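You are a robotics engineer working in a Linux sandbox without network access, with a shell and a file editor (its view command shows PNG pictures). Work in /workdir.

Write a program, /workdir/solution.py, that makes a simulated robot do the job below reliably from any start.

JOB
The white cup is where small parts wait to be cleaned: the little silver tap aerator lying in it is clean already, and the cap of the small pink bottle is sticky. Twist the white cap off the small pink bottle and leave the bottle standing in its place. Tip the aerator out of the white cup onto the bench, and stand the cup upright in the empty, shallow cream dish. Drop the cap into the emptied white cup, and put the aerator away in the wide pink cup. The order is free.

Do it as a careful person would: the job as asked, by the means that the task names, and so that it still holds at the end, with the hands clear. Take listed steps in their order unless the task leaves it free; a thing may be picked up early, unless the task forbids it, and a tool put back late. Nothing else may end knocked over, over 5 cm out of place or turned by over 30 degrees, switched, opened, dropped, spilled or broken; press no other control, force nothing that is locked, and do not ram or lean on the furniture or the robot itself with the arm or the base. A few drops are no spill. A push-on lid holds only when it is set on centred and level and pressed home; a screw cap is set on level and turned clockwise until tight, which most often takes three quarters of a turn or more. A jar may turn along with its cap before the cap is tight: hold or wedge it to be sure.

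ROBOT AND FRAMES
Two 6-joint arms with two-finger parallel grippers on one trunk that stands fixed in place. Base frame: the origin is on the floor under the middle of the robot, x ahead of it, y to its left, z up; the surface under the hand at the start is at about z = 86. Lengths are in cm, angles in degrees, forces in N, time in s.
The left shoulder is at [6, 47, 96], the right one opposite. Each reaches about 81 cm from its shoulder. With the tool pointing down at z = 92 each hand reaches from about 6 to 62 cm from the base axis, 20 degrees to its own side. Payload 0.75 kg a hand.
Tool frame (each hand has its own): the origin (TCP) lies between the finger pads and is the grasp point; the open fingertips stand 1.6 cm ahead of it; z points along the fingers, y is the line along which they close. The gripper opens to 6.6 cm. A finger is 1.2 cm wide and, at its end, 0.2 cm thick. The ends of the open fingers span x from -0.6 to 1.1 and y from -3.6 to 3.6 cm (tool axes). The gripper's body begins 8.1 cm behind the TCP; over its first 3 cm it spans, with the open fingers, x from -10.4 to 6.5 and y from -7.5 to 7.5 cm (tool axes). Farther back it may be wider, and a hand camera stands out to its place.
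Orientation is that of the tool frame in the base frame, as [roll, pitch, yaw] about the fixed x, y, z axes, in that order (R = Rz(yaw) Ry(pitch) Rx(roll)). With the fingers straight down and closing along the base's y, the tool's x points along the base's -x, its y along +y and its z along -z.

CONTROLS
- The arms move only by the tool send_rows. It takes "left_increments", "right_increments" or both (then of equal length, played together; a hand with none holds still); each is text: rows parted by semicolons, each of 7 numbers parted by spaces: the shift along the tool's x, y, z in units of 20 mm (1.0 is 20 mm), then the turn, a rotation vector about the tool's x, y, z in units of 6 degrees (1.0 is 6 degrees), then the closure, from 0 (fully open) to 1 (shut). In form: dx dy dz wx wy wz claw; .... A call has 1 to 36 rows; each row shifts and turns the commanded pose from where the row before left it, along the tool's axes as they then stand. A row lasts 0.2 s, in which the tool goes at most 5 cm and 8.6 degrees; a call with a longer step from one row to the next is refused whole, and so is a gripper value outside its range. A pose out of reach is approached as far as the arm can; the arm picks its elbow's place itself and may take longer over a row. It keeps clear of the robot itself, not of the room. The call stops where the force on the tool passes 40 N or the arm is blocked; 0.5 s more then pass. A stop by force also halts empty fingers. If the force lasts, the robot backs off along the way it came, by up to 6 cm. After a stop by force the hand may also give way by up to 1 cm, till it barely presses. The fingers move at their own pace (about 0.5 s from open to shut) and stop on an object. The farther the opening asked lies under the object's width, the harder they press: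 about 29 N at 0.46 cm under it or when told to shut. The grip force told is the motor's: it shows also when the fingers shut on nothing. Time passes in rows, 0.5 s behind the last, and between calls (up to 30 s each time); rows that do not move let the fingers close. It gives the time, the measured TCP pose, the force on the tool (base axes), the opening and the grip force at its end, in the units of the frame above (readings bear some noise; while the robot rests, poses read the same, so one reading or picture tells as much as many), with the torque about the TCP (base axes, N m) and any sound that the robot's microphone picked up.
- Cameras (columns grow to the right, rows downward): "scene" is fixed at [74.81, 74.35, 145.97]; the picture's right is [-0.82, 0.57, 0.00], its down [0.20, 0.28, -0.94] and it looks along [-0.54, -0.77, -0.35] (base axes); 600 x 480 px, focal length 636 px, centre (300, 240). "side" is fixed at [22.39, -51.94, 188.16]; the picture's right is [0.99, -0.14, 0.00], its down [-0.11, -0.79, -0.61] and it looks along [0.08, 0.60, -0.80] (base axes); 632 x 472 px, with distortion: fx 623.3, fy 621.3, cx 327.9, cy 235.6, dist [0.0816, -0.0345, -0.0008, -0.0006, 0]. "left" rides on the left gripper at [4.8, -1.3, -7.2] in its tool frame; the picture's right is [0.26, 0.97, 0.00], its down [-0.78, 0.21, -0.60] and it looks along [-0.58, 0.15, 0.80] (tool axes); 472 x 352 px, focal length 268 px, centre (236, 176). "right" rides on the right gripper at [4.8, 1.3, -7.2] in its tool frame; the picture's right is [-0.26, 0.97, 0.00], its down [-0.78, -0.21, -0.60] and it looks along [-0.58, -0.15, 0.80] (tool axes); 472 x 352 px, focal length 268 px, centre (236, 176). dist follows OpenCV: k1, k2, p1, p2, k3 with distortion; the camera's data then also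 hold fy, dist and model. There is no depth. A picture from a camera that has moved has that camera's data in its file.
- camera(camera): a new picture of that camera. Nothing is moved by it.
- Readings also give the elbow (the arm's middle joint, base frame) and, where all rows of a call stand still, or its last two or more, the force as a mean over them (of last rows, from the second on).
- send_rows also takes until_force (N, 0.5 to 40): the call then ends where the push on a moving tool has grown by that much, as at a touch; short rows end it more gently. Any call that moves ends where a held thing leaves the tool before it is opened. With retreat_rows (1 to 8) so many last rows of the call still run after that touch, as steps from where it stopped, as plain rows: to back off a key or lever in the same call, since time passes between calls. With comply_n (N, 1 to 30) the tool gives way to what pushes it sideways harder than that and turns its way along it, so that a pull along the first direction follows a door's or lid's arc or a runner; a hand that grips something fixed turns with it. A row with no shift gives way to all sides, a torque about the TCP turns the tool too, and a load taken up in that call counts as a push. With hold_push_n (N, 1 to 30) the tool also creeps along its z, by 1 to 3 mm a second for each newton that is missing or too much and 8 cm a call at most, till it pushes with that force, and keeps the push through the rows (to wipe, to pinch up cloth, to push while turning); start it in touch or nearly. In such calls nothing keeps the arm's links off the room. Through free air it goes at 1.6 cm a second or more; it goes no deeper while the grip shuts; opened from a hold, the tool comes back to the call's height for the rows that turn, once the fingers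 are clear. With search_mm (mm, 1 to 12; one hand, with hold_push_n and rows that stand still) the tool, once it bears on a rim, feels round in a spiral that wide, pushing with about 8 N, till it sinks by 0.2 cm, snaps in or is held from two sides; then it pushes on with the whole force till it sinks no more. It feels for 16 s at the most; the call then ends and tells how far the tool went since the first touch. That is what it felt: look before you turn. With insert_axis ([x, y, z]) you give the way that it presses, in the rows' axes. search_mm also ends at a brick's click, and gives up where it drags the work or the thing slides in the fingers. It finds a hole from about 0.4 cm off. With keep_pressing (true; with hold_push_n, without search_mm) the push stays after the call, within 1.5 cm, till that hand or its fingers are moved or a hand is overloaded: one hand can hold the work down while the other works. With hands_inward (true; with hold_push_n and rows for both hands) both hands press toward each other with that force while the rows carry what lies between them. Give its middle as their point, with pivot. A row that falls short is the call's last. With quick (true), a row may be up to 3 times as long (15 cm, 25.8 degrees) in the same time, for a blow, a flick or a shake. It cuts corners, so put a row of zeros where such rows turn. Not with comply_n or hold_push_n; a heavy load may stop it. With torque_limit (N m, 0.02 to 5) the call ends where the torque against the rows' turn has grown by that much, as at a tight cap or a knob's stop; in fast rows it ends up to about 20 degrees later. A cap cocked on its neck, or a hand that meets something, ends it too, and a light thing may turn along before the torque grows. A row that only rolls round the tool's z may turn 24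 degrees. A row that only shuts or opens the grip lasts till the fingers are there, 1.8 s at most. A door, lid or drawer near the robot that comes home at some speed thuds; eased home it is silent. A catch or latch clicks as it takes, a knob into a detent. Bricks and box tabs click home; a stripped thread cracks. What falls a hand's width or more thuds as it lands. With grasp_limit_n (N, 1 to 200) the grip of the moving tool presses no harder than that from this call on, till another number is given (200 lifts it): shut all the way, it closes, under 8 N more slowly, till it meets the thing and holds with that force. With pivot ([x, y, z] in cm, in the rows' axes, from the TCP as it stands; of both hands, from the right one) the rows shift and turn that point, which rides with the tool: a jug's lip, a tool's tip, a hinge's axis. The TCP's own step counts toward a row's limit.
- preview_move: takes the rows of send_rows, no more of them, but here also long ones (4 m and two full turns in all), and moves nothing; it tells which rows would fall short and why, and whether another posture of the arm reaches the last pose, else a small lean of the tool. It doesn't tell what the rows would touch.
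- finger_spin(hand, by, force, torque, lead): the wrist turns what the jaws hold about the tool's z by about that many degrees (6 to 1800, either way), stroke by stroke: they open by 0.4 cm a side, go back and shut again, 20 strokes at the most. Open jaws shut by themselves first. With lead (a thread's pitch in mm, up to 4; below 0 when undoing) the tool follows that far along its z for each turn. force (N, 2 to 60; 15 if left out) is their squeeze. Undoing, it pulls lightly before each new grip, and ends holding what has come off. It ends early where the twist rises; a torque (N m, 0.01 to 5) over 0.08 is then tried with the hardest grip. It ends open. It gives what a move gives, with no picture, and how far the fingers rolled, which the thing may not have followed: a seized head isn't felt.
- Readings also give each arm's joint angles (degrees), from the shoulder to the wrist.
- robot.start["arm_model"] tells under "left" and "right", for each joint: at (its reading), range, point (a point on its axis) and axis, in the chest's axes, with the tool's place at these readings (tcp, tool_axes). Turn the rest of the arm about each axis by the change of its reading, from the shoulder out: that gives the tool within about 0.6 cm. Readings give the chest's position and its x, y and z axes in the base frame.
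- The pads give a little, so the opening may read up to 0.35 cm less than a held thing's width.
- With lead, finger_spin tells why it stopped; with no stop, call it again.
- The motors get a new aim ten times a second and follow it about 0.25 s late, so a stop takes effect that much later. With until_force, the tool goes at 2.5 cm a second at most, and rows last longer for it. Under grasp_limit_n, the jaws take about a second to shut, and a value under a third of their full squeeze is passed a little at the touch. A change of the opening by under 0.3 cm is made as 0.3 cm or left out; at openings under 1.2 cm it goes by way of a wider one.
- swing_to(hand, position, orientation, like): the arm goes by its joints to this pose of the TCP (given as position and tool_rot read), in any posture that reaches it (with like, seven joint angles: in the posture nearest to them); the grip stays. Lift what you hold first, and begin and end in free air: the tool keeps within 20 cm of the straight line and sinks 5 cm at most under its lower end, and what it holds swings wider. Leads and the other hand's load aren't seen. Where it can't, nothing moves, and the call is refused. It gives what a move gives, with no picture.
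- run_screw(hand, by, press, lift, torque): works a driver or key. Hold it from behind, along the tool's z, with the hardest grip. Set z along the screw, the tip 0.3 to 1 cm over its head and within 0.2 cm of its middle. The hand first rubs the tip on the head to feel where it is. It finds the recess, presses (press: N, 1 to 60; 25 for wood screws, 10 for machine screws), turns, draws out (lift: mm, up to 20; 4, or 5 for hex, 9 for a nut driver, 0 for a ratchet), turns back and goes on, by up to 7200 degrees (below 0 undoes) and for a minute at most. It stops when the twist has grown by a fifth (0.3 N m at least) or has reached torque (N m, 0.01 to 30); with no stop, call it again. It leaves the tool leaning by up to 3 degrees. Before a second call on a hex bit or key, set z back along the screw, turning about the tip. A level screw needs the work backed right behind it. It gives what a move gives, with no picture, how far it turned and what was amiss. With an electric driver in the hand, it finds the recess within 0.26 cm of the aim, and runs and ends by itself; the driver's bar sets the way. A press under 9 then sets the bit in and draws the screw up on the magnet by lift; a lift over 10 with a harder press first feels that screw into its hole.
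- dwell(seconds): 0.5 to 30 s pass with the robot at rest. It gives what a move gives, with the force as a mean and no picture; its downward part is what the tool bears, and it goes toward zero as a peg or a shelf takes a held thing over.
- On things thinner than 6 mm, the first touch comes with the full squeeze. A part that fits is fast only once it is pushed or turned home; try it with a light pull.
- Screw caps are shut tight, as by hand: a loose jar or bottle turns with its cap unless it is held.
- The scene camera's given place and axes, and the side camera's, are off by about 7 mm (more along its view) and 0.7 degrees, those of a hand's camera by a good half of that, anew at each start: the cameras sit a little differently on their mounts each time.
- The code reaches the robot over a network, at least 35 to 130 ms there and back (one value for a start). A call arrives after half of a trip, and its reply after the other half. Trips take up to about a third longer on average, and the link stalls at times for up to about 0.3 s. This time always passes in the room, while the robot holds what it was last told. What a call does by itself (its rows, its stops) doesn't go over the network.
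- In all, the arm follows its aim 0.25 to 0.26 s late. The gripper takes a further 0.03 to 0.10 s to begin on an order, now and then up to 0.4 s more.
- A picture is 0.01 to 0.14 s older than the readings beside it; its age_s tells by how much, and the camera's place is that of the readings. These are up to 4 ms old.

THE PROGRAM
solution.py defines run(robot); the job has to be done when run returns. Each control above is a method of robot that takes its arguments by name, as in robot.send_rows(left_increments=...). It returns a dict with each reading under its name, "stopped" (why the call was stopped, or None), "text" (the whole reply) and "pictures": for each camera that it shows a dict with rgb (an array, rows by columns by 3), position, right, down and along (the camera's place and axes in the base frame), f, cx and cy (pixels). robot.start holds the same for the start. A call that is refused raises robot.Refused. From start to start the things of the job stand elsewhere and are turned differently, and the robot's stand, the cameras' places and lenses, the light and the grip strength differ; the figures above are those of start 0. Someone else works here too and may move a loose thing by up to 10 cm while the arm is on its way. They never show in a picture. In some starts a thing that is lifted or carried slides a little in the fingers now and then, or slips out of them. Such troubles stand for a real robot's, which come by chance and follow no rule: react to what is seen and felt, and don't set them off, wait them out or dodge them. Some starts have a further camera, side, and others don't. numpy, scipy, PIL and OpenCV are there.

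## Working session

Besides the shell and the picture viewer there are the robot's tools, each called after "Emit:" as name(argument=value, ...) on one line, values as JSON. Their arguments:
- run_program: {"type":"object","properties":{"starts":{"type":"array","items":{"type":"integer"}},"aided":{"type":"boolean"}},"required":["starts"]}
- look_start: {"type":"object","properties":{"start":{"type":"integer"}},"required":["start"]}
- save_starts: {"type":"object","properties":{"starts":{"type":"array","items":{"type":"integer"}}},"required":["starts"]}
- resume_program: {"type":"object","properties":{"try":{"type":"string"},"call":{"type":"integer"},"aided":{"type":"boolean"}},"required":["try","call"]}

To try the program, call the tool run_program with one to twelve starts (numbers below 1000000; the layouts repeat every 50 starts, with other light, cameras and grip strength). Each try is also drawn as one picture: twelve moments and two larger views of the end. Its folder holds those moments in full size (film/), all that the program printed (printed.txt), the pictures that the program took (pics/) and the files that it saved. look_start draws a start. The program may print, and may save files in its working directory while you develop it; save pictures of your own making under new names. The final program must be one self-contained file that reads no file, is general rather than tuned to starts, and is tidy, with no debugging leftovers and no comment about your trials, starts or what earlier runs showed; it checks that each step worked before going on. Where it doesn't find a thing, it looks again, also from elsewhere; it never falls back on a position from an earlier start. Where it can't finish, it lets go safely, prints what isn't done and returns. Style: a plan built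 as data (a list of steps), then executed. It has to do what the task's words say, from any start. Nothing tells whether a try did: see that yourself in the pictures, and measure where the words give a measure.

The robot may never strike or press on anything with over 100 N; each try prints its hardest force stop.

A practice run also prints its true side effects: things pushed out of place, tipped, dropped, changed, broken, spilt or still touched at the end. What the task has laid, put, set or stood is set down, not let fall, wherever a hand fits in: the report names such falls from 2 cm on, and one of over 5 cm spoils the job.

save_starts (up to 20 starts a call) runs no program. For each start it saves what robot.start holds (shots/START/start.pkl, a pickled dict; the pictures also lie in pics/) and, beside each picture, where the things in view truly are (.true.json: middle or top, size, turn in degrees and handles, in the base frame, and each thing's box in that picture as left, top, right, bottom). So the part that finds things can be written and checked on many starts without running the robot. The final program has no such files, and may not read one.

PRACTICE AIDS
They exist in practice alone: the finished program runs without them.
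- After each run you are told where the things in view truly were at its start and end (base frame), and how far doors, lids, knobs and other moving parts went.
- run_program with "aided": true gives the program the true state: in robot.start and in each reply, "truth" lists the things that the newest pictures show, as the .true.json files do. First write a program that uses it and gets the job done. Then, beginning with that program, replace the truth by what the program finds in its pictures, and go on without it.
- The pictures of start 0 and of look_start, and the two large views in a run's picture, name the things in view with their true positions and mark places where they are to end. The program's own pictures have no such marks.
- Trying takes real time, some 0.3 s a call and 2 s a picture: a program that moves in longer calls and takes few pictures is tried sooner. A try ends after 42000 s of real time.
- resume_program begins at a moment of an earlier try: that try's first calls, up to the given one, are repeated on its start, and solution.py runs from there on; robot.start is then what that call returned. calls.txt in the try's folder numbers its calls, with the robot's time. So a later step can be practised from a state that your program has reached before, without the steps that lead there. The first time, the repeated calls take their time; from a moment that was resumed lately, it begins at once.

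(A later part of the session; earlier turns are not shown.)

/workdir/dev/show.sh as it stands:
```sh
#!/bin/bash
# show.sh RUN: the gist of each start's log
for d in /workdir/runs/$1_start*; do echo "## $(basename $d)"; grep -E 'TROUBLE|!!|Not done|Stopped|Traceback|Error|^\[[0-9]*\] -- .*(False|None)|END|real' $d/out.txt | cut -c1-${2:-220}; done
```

Emit:
run_program(starts=[50,53,59,61,68,58], aided=true)

```text
start 50: the program ran to its end; ended at 836 s after 556 calls; force stops 0; side effects: none; picture: runs/015_start50/film.png
truly, at the start (base frame, cm): mini rose water bottle middle [35.0, 0.0, 90.0], turned -90.0 degrees; rinsing cup middle [25.5, -11.0, 89.5], turned -115.0 degrees; care bench front strip top [33.0, 12.0, 86.0], turned -90.0 degrees; trinket dish middle [50.9, -10.9, 86.8], turned 81.0 degrees; mini rose water bottle cap middle [35.0, 0.0, 93.7], turned -90.0 degrees; mixing cup middle [33.1, 10.9, 89.0], turned 147.0 degrees; battery tester spring contact middle [30.1, -47.6, 89.0], slid to -0.0 (shut 0.0, open 0.3); battery tester test button middle [34.8, -53.0, 88.2], slid to -0.0 (shut 0.0, open 0.2); battery tester middle [33.2, -50.0, 87.8], turned -90.0 degrees; tablet crusher lever middle [53.0, -32.6, 94.8], turned to -70.0 degrees (shut -70.0, open 8.0); calcium tablet middle [51.0, -48.8, 86.7], turned -90.0 degrees; calcium tablet middle [51.0, -52.0, 86.7], turned -90.0 degrees; tablet dish middle [51.0, -52.0, 86.6], turned -90.0 degrees; calcium tablet middle [51.0, -55.2, 86.7], turned -90.0 degrees; saline pod middle [53.2, 46.3, 86.9], turned -3.0 degrees; saline pod middle [53.2, 49.9, 86.9], turned -1.0 degrees
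truly, at the end (base frame, cm): mini rose water bottle middle [35.0, -0.3, 90.0], turned -88.0 degrees; rinsing cup middle [51.4, -10.8, 89.9], turned -135.0 degrees; care bench front strip top [33.0, 12.0, 86.0], turned -90.0 degrees; trinket dish middle [50.9, -10.9, 86.8], turned 81.0 degrees; mini rose water bottle cap middle [51.5, -10.7, 87.5], turned 103.0 degrees; tap aerator middle [32.7, 10.9, 87.5], turned 1.0 degrees; mixing cup middle [33.1, 10.9, 89.0], turned 147.0 degrees; battery tester spring contact middle [30.1, -47.6, 89.0], slid to -0.0 (shut 0.0, open 0.3); battery tester test button middle [34.8, -53.0, 88.2], slid to -0.0 (shut 0.0, open 0.2); battery tester middle [33.2, -50.0, 87.8], turned -90.0 degrees; tablet crusher lever middle [53.0, -32.6, 94.8], turned to -70.0 degrees (shut -70.0, open 8.0); calcium tablet middle [51.0, -48.8, 86.7], turned -90.0 degrees; calcium tablet middle [51.0, -52.0, 86.7], turned -90.0 degrees; tablet dish middle [51.0, -52.0, 86.6], turned -90.0 degrees; calcium tablet middle [51.0, -55.2, 86.7], turned -90.0 degrees; saline pod middle [53.2, 46.3, 86.9], turned -3.0 degrees
truly, parts that move: battery tester spring contact slides from 0 (shut) to 3 (open) mm: -0 at the start, -0 to -0 on the way, -0 at the end; battery tester test button slides from 0 (shut) to 2 (open) mm: -0 at the start, -0 to -0 on the way, -0 at the end; tablet crusher lever turns from -70 (shut) to 8 (open) degrees: -70 at the start, -70 to -70 on the way, -70 at the end; electric toothbrush button slides from 0 (shut) to 2 (open) mm: -0 at the start, -0 to -0 on the way, -0 at the end; roller heater lid turns from 0 (shut) to 105 (open) degrees: -0 at the start, -0 to -0 on the way, -0 at the end; roller heater switch turns from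 -7 (shut) to 7 (open) degrees: -7 at the start, -7 to -7 on the way, -7 at the end; cordless water flosser dial turns from 0 (shut) to 120 (open) degrees: 0 at the start, 0 to 0 on the way, 0 at the end; battery charger switch turns from -7 (shut) to 7 (open) degrees: -7 at the start, -7 to -7 on the way, -7 at the end
[556] real 1706 cpu 82

start 53: the program ran to its end; ended at 765 s after 468 calls; force stops 0; side effects: none; picture: runs/015_start53/film.png
truly, at the start (base frame, cm): mini rose water bottle middle [40.0, -5.0, 90.0], turned -90.0 degrees; rinsing cup middle [29.0, -28.7, 89.5], turned -129.0 degrees; care bench front strip top [38.0, 7.0, 86.0], turned -90.0 degrees; trinket dish middle [52.4, -15.3, 86.8], turned -70.0 degrees; mini rose water bottle cap middle [40.0, -5.0, 93.7], turned -90.0 degrees; tap aerator middle [29.0, -28.7, 87.1], turned -129.0 degrees; mixing cup middle [42.7, 15.1, 89.0], turned -179.0 degrees; battery tester spring contact middle [35.1, -52.6, 89.0], slid to -0.0 (shut 0.0, open 0.3); battery tester middle [38.2, -55.0, 87.8], turned -90.0 degrees; battery tester test button middle [39.8, -58.0, 88.2], slid to -0.0 (shut 0.0, open 0.2); tablet crusher lever middle [58.0, -37.6, 94.8], turned to -70.0 degrees (shut -70.0, open 8.0); calcium tablet middle [56.0, -53.8, 86.7], turned -90.0 degrees; saline pod middle [58.2, 48.5, 86.9], turned -4.0 degrees; saline pod middle [58.2, 44.9, 86.9], turned -1.0 degrees; calcium tablet middle [56.0, -57.0, 86.7], turned -90.0 degrees; saline pod middle [58.2, 41.3, 86.9], turned -3.0 degrees
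truly, at the end (base frame, cm): mini rose water bottle middle [39.9, -5.3, 90.0], turned -90.0 degrees; rinsing cup middle [53.6, -15.1, 89.9], turned 134.0 degrees; care bench front strip top [38.0, 7.0, 86.0], turned -90.0 degrees; trinket dish middle [52.4, -15.3, 86.8], turned -70.0 degrees; mini rose water bottle cap middle [53.7, -15.0, 87.5], turned -102.0 degrees; tap aerator middle [43.7, 14.5, 87.5], turned -98.0 degrees; mixing cup middle [42.7, 15.1, 89.0], turned -179.0 degrees; battery tester spring contact middle [35.1, -52.6, 89.0], slid to -0.0 (shut 0.0, open 0.3); battery tester middle [38.2, -55.0, 87.8], turned -90.0 degrees; battery tester test button middle [39.8, -58.0, 88.2], slid to -0.0 (shut 0.0, open 0.2); tablet crusher lever middle [58.0, -37.6, 94.8], turned to -70.0 degrees (shut -70.0, open 8.0); calcium tablet middle [56.0, -53.8, 86.7], turned -90.0 degrees; calcium tablet middle [56.0, -57.0, 86.7], turned -90.0 degrees; saline pod middle [58.2, 48.5, 86.9], turned -4.0 degrees; saline pod middle [58.2, 44.9, 86.9], turned -1.0 degrees; tablet dish middle [56.0, -57.0, 86.6], turned -90.0 degrees
truly, parts that move: battery tester spring contact slides from 0 (shut) to 3 (open) mm: -0 at the start, -0 to -0 on the way, -0 at the end; battery tester test button slides from 0 (shut) to 2 (open) mm: -0 at the start, -0 to -0 on the way, -0 at the end; tablet crusher lever turns from -70 (shut) to 8 (open) degrees: -70 at the start, -70 to -70 on the way, -70 at the end; electric toothbrush button slides from 0 (shut) to 2 (open) mm: -0 at the start, -0 to -0 on the way, -0 at the end; roller heater switch turns from -7 (shut) to 7 (open) degrees: -7 at the start, -7 to -7 on the way, -7 at the end; roller heater lid turns from 0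 (shut) to 105 (open) degrees: -0 at the start, -0 to -0 on the way, -0 at the end; cordless water flosser dial turns from 0 (shut) to 120 (open) degrees: 0 at the start, 0 to 0 on the way, 0 at the end; battery charger switch turns from -7 (shut) to 7 (open) degrees: -7 at the start, -7 to -7 on the way, -7 at the end
[465] real 1402 cpu 69

start 59: the program ran to its end; ended at 1233 s after 891 calls; force stops 1, the hardest at 40 N; side effects: pink mini tipped; rinse cup tipped; pink mini was pushed out of place; rinse cup was dropped, not set down; picture: runs/015_start59/film.png
truly, at the start (base frame, cm): mini rose water bottle middle [40.0, -10.0, 90.0], turned -90.0 degrees; rinsing cup middle [30.9, -17.7, 89.5], turned -23.0 degrees; care bench front strip top [38.0, 2.0, 86.0], turned -90.0 degrees; trinket dish middle [52.7, -20.6, 86.8], turned 1.0 degrees; mini rose water bottle cap middle [40.0, -10.0, 93.7], turned -90.0 degrees; tap aerator middle [30.9, -17.7, 87.1], turned -23.0 degrees; mixing cup middle [46.4, 7.1, 89.0], turned 92.0 degrees; battery tester spring contact middle [35.1, -57.6, 89.0], slid to -0.0 (shut 0.0, open 0.3); battery tester middle [38.2, -60.0, 87.8], turned -90.0 degrees; battery tester test button middle [39.8, -63.0, 88.2], slid to -0.0 (shut 0.0, open 0.2); tablet crusher lever middle [58.0, -42.6, 94.8], turned to -70.0 degrees (shut -70.0, open 8.0); saline pod middle [58.2, 43.5, 86.9], turned -4.0 degrees; tablet crusher middle [58.0, -46.0, 87.6], turned 0.0 degrees; calcium tablet middle [56.0, -58.8, 86.7], turned -90.0 degrees; saline pod middle [58.2, 39.9, 86.9], turned -1.0 degrees; rechargeable battery middle [56.0, -33.0, 86.7], turned -105.0 degrees
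truly, at the end (base frame, cm): mini rose water bottle middle [29.0, -1.6, 87.4], turned 111.0 degrees; rinsing cup middle [57.0, -20.0, 89.2], turned 74.0 degrees; care bench front strip top [38.0, 2.0, 86.0], turned -90.0 degrees; trinket dish middle [52.8, -20.4, 86.8], turned 2.0 degrees; mini rose water bottle cap middle [32.6, -0.3, 87.3], turned -69.0 degrees; tap aerator middle [46.5, 8.1, 87.5], turned 91.0 degrees; mixing cup middle [46.4, 7.1, 89.0], turned 92.0 degrees; battery tester spring contact middle [35.1, -57.6, 89.0], slid to -0.0 (shut 0.0, open 0.3); battery tester middle [38.2, -60.0, 87.8], turned -90.0 degrees; battery tester test button middle [39.8, -63.0, 88.2], slid to -0.0 (shut 0.0, open 0.2); tablet crusher lever middle [58.0, -42.6, 94.8], turned to -70.0 degrees (shut -70.0, open 8.0); saline pod middle [58.2, 43.5, 86.9], turned -4.0 degrees; tablet crusher middle [58.0, -46.0, 87.6], turned 0.0 degrees; saline pod middle [58.2, 39.9, 86.9], turned -1.0 degrees; calcium tablet middle [56.0, -58.8, 86.7], turned -90.0 degrees; saline pod middle [58.2, 36.3, 86.9], turned -3.0 degrees
truly, parts that move: battery tester spring contact slides from 0 (shut) to 3 (open) mm: -0 at the start, -0 to -0 on the way, -0 at the end; battery tester test button slides from 0 (shut) to 2 (open) mm: -0 at the start, -0 to -0 on the way, -0 at the end; tablet crusher lever turns from -70 (shut) to 8 (open) degrees: -70 at the start, -70 to -70 on the way, -70 at the end; electric toothbrush button slides from 0 (shut) to 2 (open) mm: -0 at the start, -0 to -0 on the way, -0 at the end; roller heater switch turns from -7 (shut) to 7 (open) degrees: -7 at the start, -7 to -7 on the way, -7 at the end; cordless water flosser dial turns from 0 (shut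) to 120 (open) degrees: 0 at the start, 0 to 0 on the way, 0 at the end; battery charger switch turns from -7 (shut) to 7 (open) degrees: -7 at the start, -7 to -7 on the way, -7 at the end; batteries drawer slides from 0 (shut) to 370 (open) mm: 0 at the start, 0 to 0 on the way, 0 at the end
[888] real 2749 cpu 100

start 61: the program ran to its end; ended at 762 s after 507 calls; force stops 0; side effects: none; picture: runs/015_start61/film.png
truly, at the start (base frame, cm): mini rose water bottle middle [35.0, -5.0, 90.0], turned -90.0 degrees; rinsing cup middle [30.7, -16.6, 89.5], turned -115.0 degrees; care bench front strip top [33.0, 7.0, 86.0], turned -90.0 degrees; trinket dish middle [48.3, -14.9, 86.8], turned -93.0 degrees; mini rose water bottle cap middle [35.0, -5.0, 93.7], turned -90.0 degrees; tap aerator middle [30.7, -16.6, 87.1], turned -115.0 degrees; mixing cup middle [36.1, 7.8, 89.0], turned 76.0 degrees; battery tester spring contact middle [30.1, -52.6, 89.0], slid to -0.0 (shut 0.0, open 0.3); battery tester middle [33.2, -55.0, 87.8], turned -90.0 degrees; battery tester test button middle [34.8, -58.0, 88.2], slid to -0.0 (shut 0.0, open 0.2); tablet crusher lever middle [53.0, -37.6, 94.8], turned to -70.0 degrees (shut -70.0, open 8.0); calcium tablet middle [51.0, -53.8, 86.7], turned -90.0 degrees; saline pod middle [53.2, 48.5, 86.9], turned -4.0 degrees; saline pod middle [53.2, 44.9, 86.9], turned -1.0 degrees; saline pod middle [53.2, 41.3, 86.9], turned -3.0 degrees; calcium tablet middle [51.0, -57.0, 86.7], turned -90.0 degrees
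truly, at the end (base frame, cm): mini rose water bottle middle [34.9, -5.1, 90.0], turned -92.0 degrees; rinsing cup middle [48.0, -14.8, 89.9], turned -128.0 degrees; care bench front strip top [33.0, 7.0, 86.0], turned -90.0 degrees; trinket dish middle [48.3, -14.9, 86.8], turned -93.0 degrees; mini rose water bottle cap middle [48.2, -15.1, 87.5], turned 147.0 degrees; tap aerator middle [36.1, 7.8, 87.5], turned 90.0 degrees; mixing cup middle [36.1, 7.8, 89.0], turned 77.0 degrees; battery tester spring contact middle [30.1, -52.6, 89.0], slid to -0.0 (shut 0.0, open 0.3); battery tester middle [33.2, -55.0, 87.8], turned -90.0 degrees; battery tester test button middle [34.8, -58.0, 88.2], slid to -0.0 (shut 0.0, open 0.2); tablet crusher lever middle [53.0, -37.6, 94.8], turned to -70.0 degrees (shut -70.0, open 8.0); calcium tablet middle [51.0, -53.8, 86.7], turned -90.0 degrees; saline pod middle [53.2, 48.5, 86.9], turned -4.0 degrees; saline pod middle [53.2, 44.9, 86.9], turned -1.0 degrees; saline pod middle [53.2, 41.3, 86.9], turned -3.0 degrees; calcium tablet middle [51.0, -57.0, 86.7], turned -90.0 degrees
truly, parts that move: battery tester spring contact slides from 0 (shut) to 3 (open) mm: -0 at the start, -0 to -0 on the way, -0 at the end; battery tester test button slides from 0 (shut) to 2 (open) mm: -0 at the start, -0 to -0 on the way, -0 at the end; tablet crusher lever turns from -70 (shut) to 8 (open) degrees: -70 at the start, -70 to -70 on the way, -70 at the end; electric toothbrush button slides from 0 (shut) to 2 (open) mm: -0 at the start, -0 to -0 on the way, -0 at the end; roller heater lid turns from 0 (shut) to 105 (open) degrees: -0 at the start, -0 to -0 on the way, -0 at the end; roller heater switch turns from -7 (shut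) to 7 (open) degrees: -7 at the start, -7 to -7 on the way, -7 at the end; cordless water flosser dial turns from 0 (shut) to 120 (open) degrees: 0 at the start, 0 to 0 on the way, 0 at the end; battery charger switch turns from -7 (shut) to 7 (open) degrees: -7 at the start, -7 to -7 on the way, -7 at the end
[504] real 1562 cpu 85

start 68: the program ran to its end; ended at 963 s after 626 calls; force stops 3, the hardest at 56 N; side effects: none; picture: runs/015_start68/film.png
truly, at the start (base frame, cm): mini rose water bottle middle [40.0, 0.0, 90.0], turned -90.0 degrees; rinsing cup middle [36.0, -22.7, 89.5], turned 32.0 degrees; care bench front strip top [38.0, 12.0, 86.0], turned -90.0 degrees; trinket dish middle [57.6, -7.9, 86.8], turned 179.0 degrees; mini rose water bottle cap middle [40.0, 0.0, 93.7], turned -90.0 degrees; mixing cup middle [44.2, 8.6, 89.0], turned -177.0 degrees; battery tester test button middle [39.8, -53.0, 88.2], slid to -0.0 (shut 0.0, open 0.2); battery tester middle [38.2, -50.0, 87.8], turned -90.0 degrees; tablet crusher lever middle [58.0, -32.6, 94.8], turned to -70.0 degrees (shut -70.0, open 8.0); calcium tablet middle [56.0, -48.8, 86.7], turned -90.0 degrees; calcium tablet middle [56.0, -52.0, 86.7], turned -90.0 degrees; tablet dish middle [56.0, -52.0, 86.6], turned -90.0 degrees; calcium tablet middle [56.0, -55.2, 86.7], turned -90.0 degrees; saline pod middle [58.2, 46.3, 86.9], turned -3.0 degrees; saline pod middle [58.2, 49.9, 86.9], turned -1.0 degrees; saline pod middle [58.2, 42.7, 86.9], turned -1.0 degrees
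truly, at the end (base frame, cm): mini rose water bottle middle [40.0, 0.0, 90.0], turned -92.0 degrees; rinsing cup middle [58.0, -6.9, 89.9], turned 84.0 degrees; care bench front strip top [38.0, 12.0, 86.0], turned -90.0 degrees; trinket dish middle [57.6, -7.9, 86.8], turned 179.0 degrees; mini rose water bottle cap middle [58.7, -6.7, 87.5], turned 113.0 degrees; tap aerator middle [43.3, 6.9, 87.1], turned -149.0 degrees; mixing cup middle [44.2, 8.6, 89.0], turned -177.0 degrees; battery tester test button middle [39.8, -53.0, 88.2], slid to -0.0 (shut 0.0, open 0.2); battery tester middle [38.2, -50.0, 87.8], turned -90.0 degrees; tablet crusher lever middle [58.0, -32.6, 94.8], turned to -70.0 degrees (shut -70.0, open 8.0); calcium tablet middle [56.0, -48.8, 86.7], turned -90.0 degrees; calcium tablet middle [56.0, -52.0, 86.7], turned -90.0 degrees; tablet dish middle [56.0, -52.0, 86.6], turned -90.0 degrees; calcium tablet middle [56.0, -55.2, 86.7], turned -90.0 degrees; saline pod middle [58.2, 46.3, 86.9], turned -3.0 degrees; saline pod middle [58.2, 42.7, 86.9], turned -1.0 degrees
truly, parts that move: battery tester test button slides from 0 (shut) to 2 (open) mm: -0 at the start, -0 to -0 on the way, -0 at the end; tablet crusher lever turns from -70 (shut) to 8 (open) degrees: -70 at the start, -70 to -70 on the way, -70 at the end; electric toothbrush button slides from 0 (shut) to 2 (open) mm: -0 at the start, -0 to -0 on the way, -0 at the end; roller heater switch turns from -7 (shut) to 7 (open) degrees: -7 at the start, -7 to -7 on the way, -7 at the end; roller heater lid turns from 0 (shut) to 105 (open) degrees: -0 at the start, -0 to -0 on the way, -0 at the end; battery tester spring contact slides from 0 (shut) to 3 (open) mm: -0 at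 the start, -0 to -0 on the way, -0 at the end; cordless water flosser dial turns from 0 (shut) to 120 (open) degrees: 0 at the start, 0 to 0 on the way, 0 at the end; battery charger switch turns from -7 (shut) to 7 (open) degrees: -7 at the start, -7 to -7 on the way, -7 at the end
[623] real 1885 cpu 100

start 58: the program ran to its end; ended at 760 s after 511 calls; force stops 0; side effects: none; picture: runs/015_start58/film.png
truly, at the start (base frame, cm): mini rose water bottle middle [40.0, -10.0, 90.0], turned -90.0 degrees; rinsing cup middle [33.6, -31.2, 89.5], turned -142.0 degrees; care bench front strip top [38.0, 2.0, 86.0], turned -90.0 degrees; trinket dish middle [53.1, -22.9, 86.8], turned -168.0 degrees; mini rose water bottle cap middle [40.0, -10.0, 93.7], turned -90.0 degrees; tap aerator middle [33.6, -31.2, 87.1], turned -142.0 degrees; mixing cup middle [44.8, 0.0, 89.0], turned 175.0 degrees; battery tester spring contact middle [35.1, -57.6, 89.0], slid to -0.0 (shut 0.0, open 0.3); battery tester middle [38.2, -60.0, 87.8], turned -90.0 degrees; battery tester test button middle [39.8, -63.0, 88.2], slid to -0.0 (shut 0.0, open 0.2); tablet crusher lever middle [58.0, -42.6, 94.8], turned to -70.0 degrees (shut -70.0, open 8.0); saline pod middle [58.2, 43.5, 86.9], turned -4.0 degrees; tablet crusher middle [58.0, -46.0, 87.6], turned 0.0 degrees; saline pod middle [58.2, 39.9, 86.9], turned -1.0 degrees; calcium tablet middle [56.0, -58.8, 86.7], turned -90.0 degrees; saline pod middle [58.2, 36.3, 86.9], turned -3.0 degrees
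truly, at the end (base frame, cm): mini rose water bottle middle [39.9, -10.1, 90.0], turned -90.0 degrees; rinsing cup middle [51.3, -16.8, 89.9], turned -8.0 degrees; care bench front strip top [38.0, 2.0, 86.0], turned -90.0 degrees; trinket dish middle [50.5, -18.6, 86.8], turned -169.0 degrees; mixing cup middle [44.8, -0.1, 89.0], turned 174.0 degrees; battery tester spring contact middle [35.1, -57.6, 89.0], slid to -0.0 (shut 0.0, open 0.3); battery tester middle [38.2, -60.0, 87.8], turned -90.0 degrees; battery tester test button middle [39.8, -63.0, 88.2], slid to -0.0 (shut 0.0, open 0.2); tablet crusher lever middle [58.0, -42.6, 94.8], turned to -70.0 degrees (shut -70.0, open 8.0); saline pod middle [58.2, 43.5, 86.9], turned -4.0 degrees; tablet crusher middle [58.0, -46.0, 87.6], turned 0.0 degrees; saline pod middle [58.2, 39.9, 86.9], turned -1.0 degrees; calcium tablet middle [56.0, -58.8, 86.7], turned -90.0 degrees; rechargeable battery middle [56.0, -33.0, 86.7], turned -105.0 degrees; saline pod middle [58.2, 36.3, 86.9], turned -3.0 degrees; saline pod tray middle [58.0, 38.0, 86.9], turned -87.0 degrees
truly, parts that move: battery tester spring contact slides from 0 (shut) to 3 (open) mm: -0 at the start, -0 to -0 on the way, -0 at the end; battery tester test button slides from 0 (shut) to 2 (open) mm: -0 at the start, -0 to -0 on the way, -0 at the end; tablet crusher lever turns from -70 (shut) to 8 (open) degrees: -70 at the start, -70 to -70 on the way, -70 at the end; electric toothbrush button slides from 0 (shut) to 2 (open) mm: -0 at the start, -0 to -0 on the way, -0 at the end; roller heater switch turns from -7 (shut) to 7 (open) degrees: -7 at the start, -7 to -7 on the way, -7 at the end; cordless water flosser dial turns from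 0 (shut) to 120 (open) degrees: 0 at the start, 0 to 0 on the way, 0 at the end; battery charger switch turns from -7 (shut) to 7 (open) degrees: -7 at the start, -7 to -7 on the way, -7 at the end; hair dryer switch turns from -7 (shut) to 7 (open) degrees: -7 at the start, -7 to -7 on the way, -7 at the end
[508] real 1490 cpu 64
```

```bash
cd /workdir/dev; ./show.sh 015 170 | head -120
```

```text
## 015_start50
[244] TROUBLE the aerator keeps moving
[265] -- lies_in ['aerator'] False
[556] END white cup [51.4, -10.8, 89.9] yaw -135.0 tilt 0 @556; cap [51.5, -10.7, 87.5] yaw 103.0 tilt 0 @556; aerator [32.7, 10.9, 87.5] yaw 1.0 tilt 90 @556;
[556] real 1706 cpu 82
## 015_start53
[347] !! send_rows injected drop None None | clock: 568.7 left_position: [47.1, 11.78, 110.77] left_tool_rot: [150.1, -58.6, -36.1] left_ft_force: [-2.0, 1.3, 2.3] left_m
[347] TROUBLE the right arm was stopped: injected drop
[371] -- lies_in ['cap'] False
[465] END white cup [53.6, -15.1, 89.9] yaw 134.0 tilt 0 @465; cap [53.7, -15.0, 87.5] yaw -102.0 tilt 0 @465; aerator [43.7, 14.5, 87.5] yaw -98.0 tilt 90 @465;
[465] real 1402 cpu 69
## 015_start58
[95] !! send_rows injected drop None None | clock: 185.1 left_position: [29.79, 47.11, 115.86] left_tool_rot: [-179.8, -0.3, 179.8] left_ft_force: [1.5, -0.6, 1.3] left_m
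[95] TROUBLE the right arm was stopped: injected drop
[508] END white cup [51.3, -16.8, 89.9] yaw -8.0 tilt 0 @508; cap [51.9, -16.9, 87.5] yaw -101.0 tilt 0 @508; aerator [44.8, -1.5, 87.1] yaw 48.0 tilt 180 @508;
[508] real 1490 cpu 64
## 015_start59
[105] !! send_rows injected drop None None | clock: 208.6 left_position: [43.61, -7.07, 108.46] left_tool_rot: [157.0, -42.5, -21.3] left_ft_force: [6.8, -9.7, -0.7] left
[105] TROUBLE the right arm was stopped: injected drop
[125] -- stands_in_dish [] False
[125] TROUBLE the right hand has no room to take the white cup
[129] -- stands_in_dish [] False
[129] TROUBLE the right hand has no room to take the white cup
[133] -- stands_in_dish [] False
[133] TROUBLE the right hand has no room to take the white cup
[137] -- stands_in_dish [] False
[370] TROUBLE the bottle is nowhere to be seen
[443] TROUBLE the bottle is nowhere to be seen
[447] TROUBLE the bottle is nowhere to be seen
[467] TROUBLE the bottle is nowhere to be seen
[477] TROUBLE the bottle is nowhere to be seen
[495] TROUBLE the bottle is nowhere to be seen
[505] TROUBLE the bottle is nowhere to be seen
[507] TROUBLE the right arm did not get where it was sent
[509] !! send_rows stopped in row 5 (right hand): the force on the tool passed its limit at 40 N (the readings are from after the stop); the commanded pose is now the mea
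[509] TROUBLE the right arm was stopped: stopped in row 5 (right hand): the force on the tool passed its limit at 40 N (the readings are from after the stop); the command
[511] TROUBLE the right arm did not get where it was sent
[513] TROUBLE the right arm did not get where it was sent
[515] TROUBLE the right arm did not get where it was sent
[517] TROUBLE the right arm did not get where it was sent
[538] TROUBLE the right hand has no room to take the white cup
[546] -- stands_in_dish [] False
[546] TROUBLE the right hand has no room to take the white cup
[550] -- stands_in_dish [] False
[550] TROUBLE the right hand has no room to take the white cup
[554] -- stands_in_dish [] False
[554] TROUBLE the right hand has no room to take the white cup
[558] -- stands_in_dish [] False
[587] TROUBLE the bottle is nowhere to be seen
[600] TROUBLE the bottle is nowhere to be seen
[621] TROUBLE the bottle is nowhere to be seen
[634] TROUBLE the bottle is nowhere to be seen
[655] TROUBLE the bottle is nowhere to be seen
[668] TROUBLE the bottle is nowhere to be seen
[689] TROUBLE the bottle is nowhere to be seen
[702] TROUBLE the bottle is nowhere to be seen
[709] TROUBLE the right hand has no room to take the white cup
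[717] -- stands_in_dish [] False
[717] TROUBLE the right hand has no room to take the white cup
[721] -- stands_in_dish [] False
[721] TROUBLE the right hand has no room to take the white cup
[725] -- stands_in_dish [] False
[725] TROUBLE the right hand has no room to take the white cup
[729] -- stands_in_dish [] False
[754] TROUBLE the bottle is nowhere to be seen
[767] TROUBLE the bottle is nowhere to be seen
[796] TROUBLE the bottle is nowhere to be seen
[809] TROUBLE the bottle is nowhere to be seen
[832] TROUBLE the bottle is nowhere to be seen
[845] TROUBLE the bottle is nowhere to be seen
[864] TROUBLE the bottle is nowhere to be seen
[877] TROUBLE the bottle is nowhere to be seen
[888] Not done: stand the white cup in the dish.
[888] Not done: twist the cap off the bottle.
[888] Not done: drop the cap into the white cup.
[888] END white cup [57.0, -20.0, 89.2] yaw 74.0 tilt 87 @888; cap [32.6, -0.3, 87.3] yaw -69.0 tilt 91 @888; aerator [46.5, 8.1, 87.5] yaw 91.0 tilt 90 @888;
[888] real 2749 cpu 100
## 015_start61
[224] !! send_rows injected drop None None | clock: 366.5 left_position: [28.48, 0.23, 95.26] left_tool_rot: [179.9, -0.2, -178.0] left_ft_force: [8.7, -17.5, 1.8] left_m
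[224] TROUBLE the left arm was stopped: injected drop
[250] -- lies_in ['aerator'] False
[504] END white cup [48.0, -14.8, 89.9] yaw -128.0 tilt 0 @504; cap [48.2, -15.1, 87.5] yaw 147.0 tilt 0 @504; aerator [36.1, 7.8, 87.5] yaw 90.0 tilt 90 @504;
[504] real 1562 cpu 85
## 015_start68
[84] !! send_rows injected drop None None | clock: 162.6 left_position: [29.99, 46.96, 115.74] left_tool_rot: [179.9, -0.6, 179.9] left_ft_force: [6.3, -0.6, 3.2] left_me
[84] TROUBLE the right arm was stopped: injected drop
[95] -- is_tipped_out [] False
[122] !! send_rows stopped in row 3 (right hand): the force on the tool passed its limit at 56 N (the readings are from after the stop); the commanded pose is now the mea
[122] TROUBLE the right arm was stopped: stopped in row 3 (right hand): the force on the tool passed its limit at 56 N (the readings are from after the stop); the command
[123] -- is_tipped_out [] False
[124] !! send_rows stopped in row 13 (right hand): the force on the tool passed its limit at 46 N (the readings are from after the stop); the commanded pose is now the me
[124] TROUBLE the right arm was stopped: stopped in row 13 (right hand): the force on the tool passed its limit at 46 N (the readings are from after the stop); the comman
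[125] -- is_tipped_out [] False
[126] !! send_rows stopped in row 12 (right hand): the force on the tool passed its limit at 45 N (the readings are from after the stop); the commanded pose is now the me
[126] TROUBLE the right arm was stopped: stopped in row 12 (right hand): the force on the tool passed its limit at 45 N (the readings are from after the stop); the comman
[127] -- is_tipped_out [] False
[145] TROUBLE the left hand has no room to hold the bottle
[147] -- is_uncapped [] False
[147] TROUBLE the left hand has no room to hold the bottle
[149] -- is_uncapped [] False
[149] TROUBLE the left hand has no room to hold the bottle
[151] -- is_uncapped [] False
[151] TROUBLE the left hand has no room to hold the bottle
[153] -- is_uncapped [] False
[177] TROUBLE the right hand has no room to tip the white cup
[182] -- is_tipped_out [] False
[182] TROUBLE the right hand has no room to tip the white cup
[183] -- is_tipped_out [] False
[183] TROUBLE the right hand has no room to tip the white cup
[184] -- is_tipped_out [] False
[184] TROUBLE the right hand has no room to tip the white cup
[185] -- is_tipped_out [] False
[203] TROUBLE the left hand has no room to hold the bottle
[205] -- is_uncapped [] False
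[205] TROUBLE the left hand has no room to hold the bottle
[207] -- is_uncapped [] False
[207] TROUBLE the left hand has no room to hold the bottle
[209] -- is_uncapped [] False
[209] TROUBLE the left hand has no room to hold the bottle
[211] -- is_uncapped [] False
```

View /workdir/runs/015_start59/film.png

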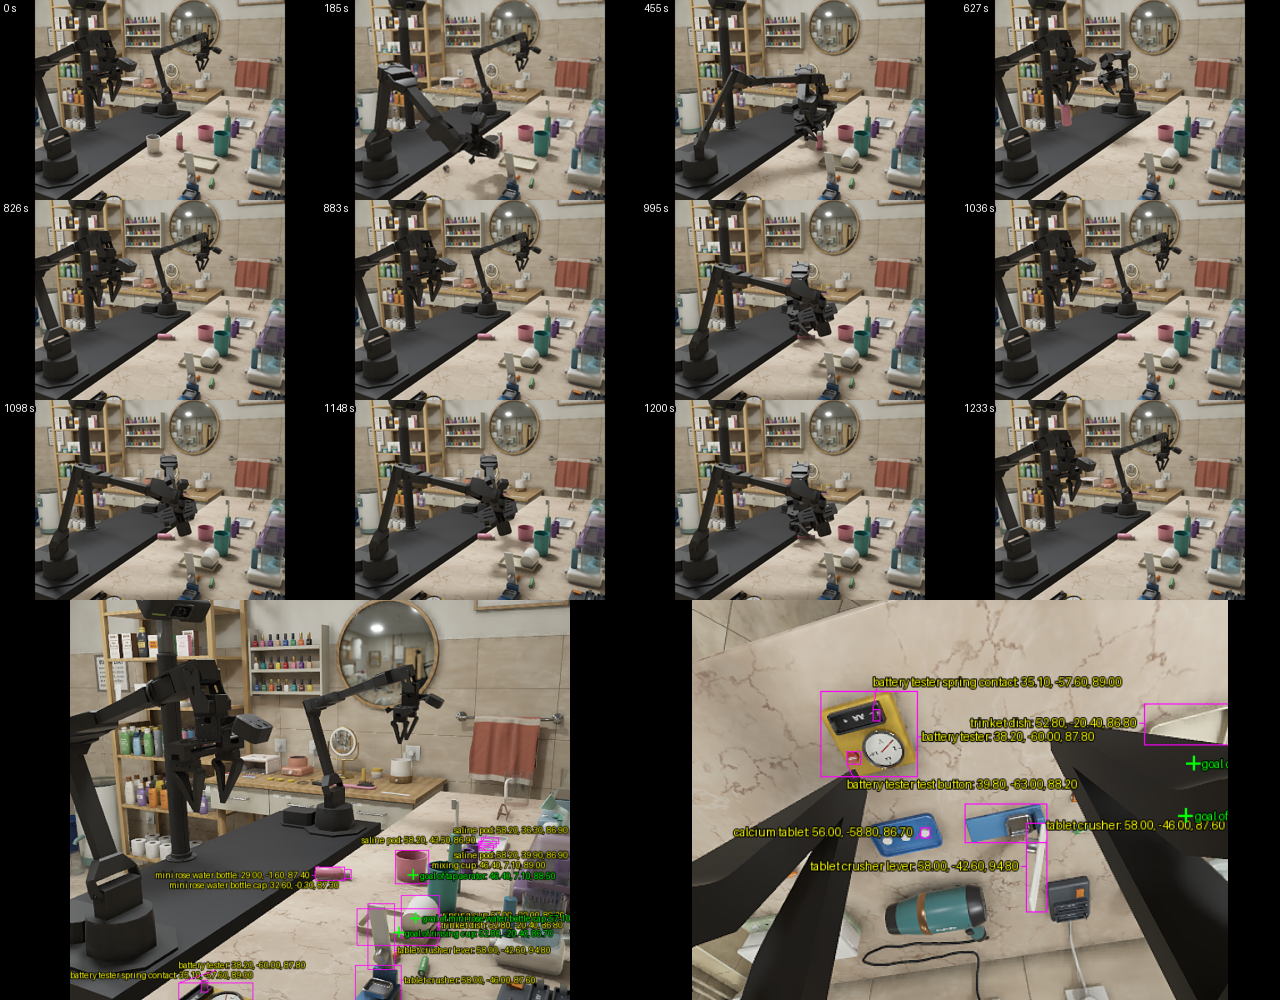

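```bash
cd /workdir/dev; awk '/== uncap/{f=1} f' /workdir/runs/015_start59/out.txt | head -40 | cut -c1-230; awk '/^\[4[4-9][0-9]\]|^\[5[0-3][0-9]\]/' /workdir/runs/015_start59/out.txt | grep -v locate | cut -c1-200 | head -40; cat t31.py
```

```text
[247] == uncap 
[247] == hold_bottle 
[247]  plan left: hold the bottle room 0.9 q [ 69.  42.  86.  62. -43. -45.] at [39.1 -9.2 91.3]
[255]   locate dish 3 views [ 52.5 -20.2  86. ] [0.7] err [-0.3  0.2  0. ] tilt 0 @255
[255]   locate pink cup 3 views [46.02  7.6  86.  ] [1.1] err [-0.38  0.5   0.  ] tilt 0 @255
[255]   locate bottle 3 views [39.61 -9.46 86.  ] [1.14] err [-0.39  0.54  0.2 ] tilt 0 @255
[255]   locate white cup 3 views [ 54.97 -23.93  86.4 ] [0.32] err [-2.03 -3.93  0.7 ] tilt 87 @255
[255]   glance bottle False
[270]   locate bottle 3 views [39.61 -9.5  86.  ] [1.22] err [-0.39  0.5   0.2 ] tilt 0 @270
[277]  grasp 2.74 22.8 miss [-0.   -0.12  0.12]
[279]  plan right: turn the cap room 0.8 q [47. 32. 64. -1. 84. 48.] at [40.  -9.5 95.1]
[291]  grasp 2.05 23.0 miss [-0.03 -0.1  -0.15]
[300]  grasp 2.05 23.3 miss [ 0.07 -0.08 -0.26]
[303]   loose True 2.05 cap [39.9, -10.3, 94.9] yaw 89.0 tilt 1 @303 bottle [40.0, -10.3, 91.0] yaw -91.0 tilt 1 @303
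[312]   locate bottle 3 views [39.72 -9.89 86.  ] [0.35] err [-0.38  0.41 -4.3 ] tilt 2 @312
[314]   step_aside right True
[317]   locate bottle 2 views [45.1  -8.37 86.  ] [0.45] err [-7.5  19.43 -8.2 ] tilt 2 @317
[325]   locate bottle 5 views [45.26 -8.77 86.  ] [0.36] err [-7.34 19.03 -8.1 ] tilt 2 @325
[332]   locate bottle 8 views [ 48.75 -17.63  86.4 ] [0.4] err [-3.85 10.27 -7.6 ] tilt 2 @332
[370]   locate bottle 10 views [72.83 37.94 86.  ] [0.24] err [20.13 65.84 -7.7 ] tilt 2 @370
[370] TROUBLE the bottle is nowhere to be seen
[370] == recover 
[371] == uncap 
[373] == hold_bottle 
[373]  plan left: hold the bottle room 0.9 q [ 69.  42.  86.  61. -43. -45.] at [39.1 -9.1 91.3]
[380]   locate dish 2 views [ 52.44 -20.24  86.  ] [0.72] err [-0.36  0.16  0.  ] tilt 0 @380
[380]   locate pink cup 2 views [46.11  7.64 86.  ] [0.79] err [-0.29  0.54  0.  ] tilt 0 @380
[380]   locate bottle 2 views [45.36  3.09 86.  ] [0.41] err [ 15.56  49.99 -20.6 ] tilt 2 @380
[380]   locate white cup 2 views [ 55.8 -21.1  86.4] [0.33] err [-1.2 -1.1  0.7] tilt 87 @380
[380]   glance bottle False
[390]   locate bottle 2 views [45.4  2.9 86. ] [0.32] err [ 15.7  49.8 -20.6] tilt 2 @390
[390]   step_aside right False
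[398]   locate bottle 5 views [45.4   2.94 86.  ] [0.22] err [ 15.7   49.84 -20.7 ] tilt 2 @398
[405]   locate bottle 8 views [45.44  2.9  86.  ] [0.19] err [ 15.84  49.8  -20.7 ] tilt 2 @405
[443]   locate bottle 10 views [73.07 37.98 86.  ] [0.26] err [ 43.57  84.88 -20.8 ] tilt 2 @443
[443] TROUBLE the bottle is nowhere to be seen
[443] == recover 
[447]   locate bottle 2 views [45.44  2.9  86.  ] [0.31] err [ 15.94  49.8  -20.8 ] tilt 2 @447
[447] TROUBLE the bottle is nowhere to be seen
[447] == recover 
[443] TROUBLE the bottle is nowhere to be seen
[443] == recover 
[447] TROUBLE the bottle is nowhere to be seen
[447] == recover 
[448] == uncap 
[448] == hold_bottle 
[448]  plan left: hold the bottle room 0.9 q [ 69.  42.  86.  61. -43. -45.] at [39.1 -9.1 91.3]
[455]   glance bottle False
[467] TROUBLE the bottle is nowhere to be seen
[467] == recover 
[477] TROUBLE the bottle is nowhere to be seen
[477] == recover 
[478] == uncap 
[478] == hold_bottle 
[478]  plan left: hold the bottle room 0.9 q [ 69.  42.  86.  61. -43. -45.] at [39.1 -9.1 91.3]
[485]   glance bottle False
[495] TROUBLE the bottle is nowhere to be seen
[495] == recover 
[505] TROUBLE the bottle is nowhere to be seen
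[505] == recover 
[506] == set_down 
[506]  plan right: set down the cap room 1.5 q [ 60.  41.  61.  -1.  78. 150.] at [32.4 -0.4 87.9]
[507] TROUBLE the right arm did not get where it was sent
[507] == recover 
[508] == set_down 
[508]  plan right: set down the cap room 1.5 q [58. 41. 62.  3. 75. 67.] at [32.9 -0.2 87.9]
[509] !! send_rows stopped in row 5 (right hand): the force on the tool passed its limit at 40 N (the readings are from after the stop); the commanded pose is now the measured one None None | clock: 7
[509] TROUBLE the right arm was stopped: stopped in row 5 (right hand): the force on the tool passed its limit at 40 N (the readings are from after the stop); the commanded pose is now the measured on
[509] == recover 
[510] == set_down 
[510]  plan right: set down the cap room 1.5 q [ 60.  38.  68.  -1.  69. 134.] at [32.5 -0.5 87.9]
[511] TROUBLE the right arm did not get where it was sent
[511] == recover 
[512] == set_down 
[512]  plan right: set down the cap room 1.4 q [57. 39. 66.  7. 72. 69.] at [32.9 -0.3 87.9]
[513] TROUBLE the right arm did not get where it was sent
[513] == recover 
[514] == set_down 
[514]  plan right: set down the cap room 1.4 q [ 62.  35.  74.  -5.  63. 149.] at [32.3 -0.5 87.9]
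[515] TROUBLE the right arm did not get where it was sent
# forces around calls
import sys; from common import *
np.set_printoptions(precision=1,suppress=True,linewidth=200)
run,arm,a,b=sys.argv[1],sys.argv[2],int(sys.argv[3]),int(sys.argv[4])
st,cs=calls(run)
for k in range(a,b+1):
    n,kw,r=cs[k-1]
    if arm+'_position' not in r: continue
    rows=len(kw.get(arm+'_increments','').split(';')) if arm+'_increments' in kw else 0
    print(k,n[:6],rows,r['clock'],np.array(r[arm+'_position']),'F',np.array(r[arm+'_ft_force']),'%.0f'%np.linalg.norm(r[arm+'_ft_force']),'q',np.array(r[arm+'_joint angles'])[[0,1,3,4,5,6]],'gap',r[arm+'_finger_gap'],'STOP' if r['stopped'] else '')
```

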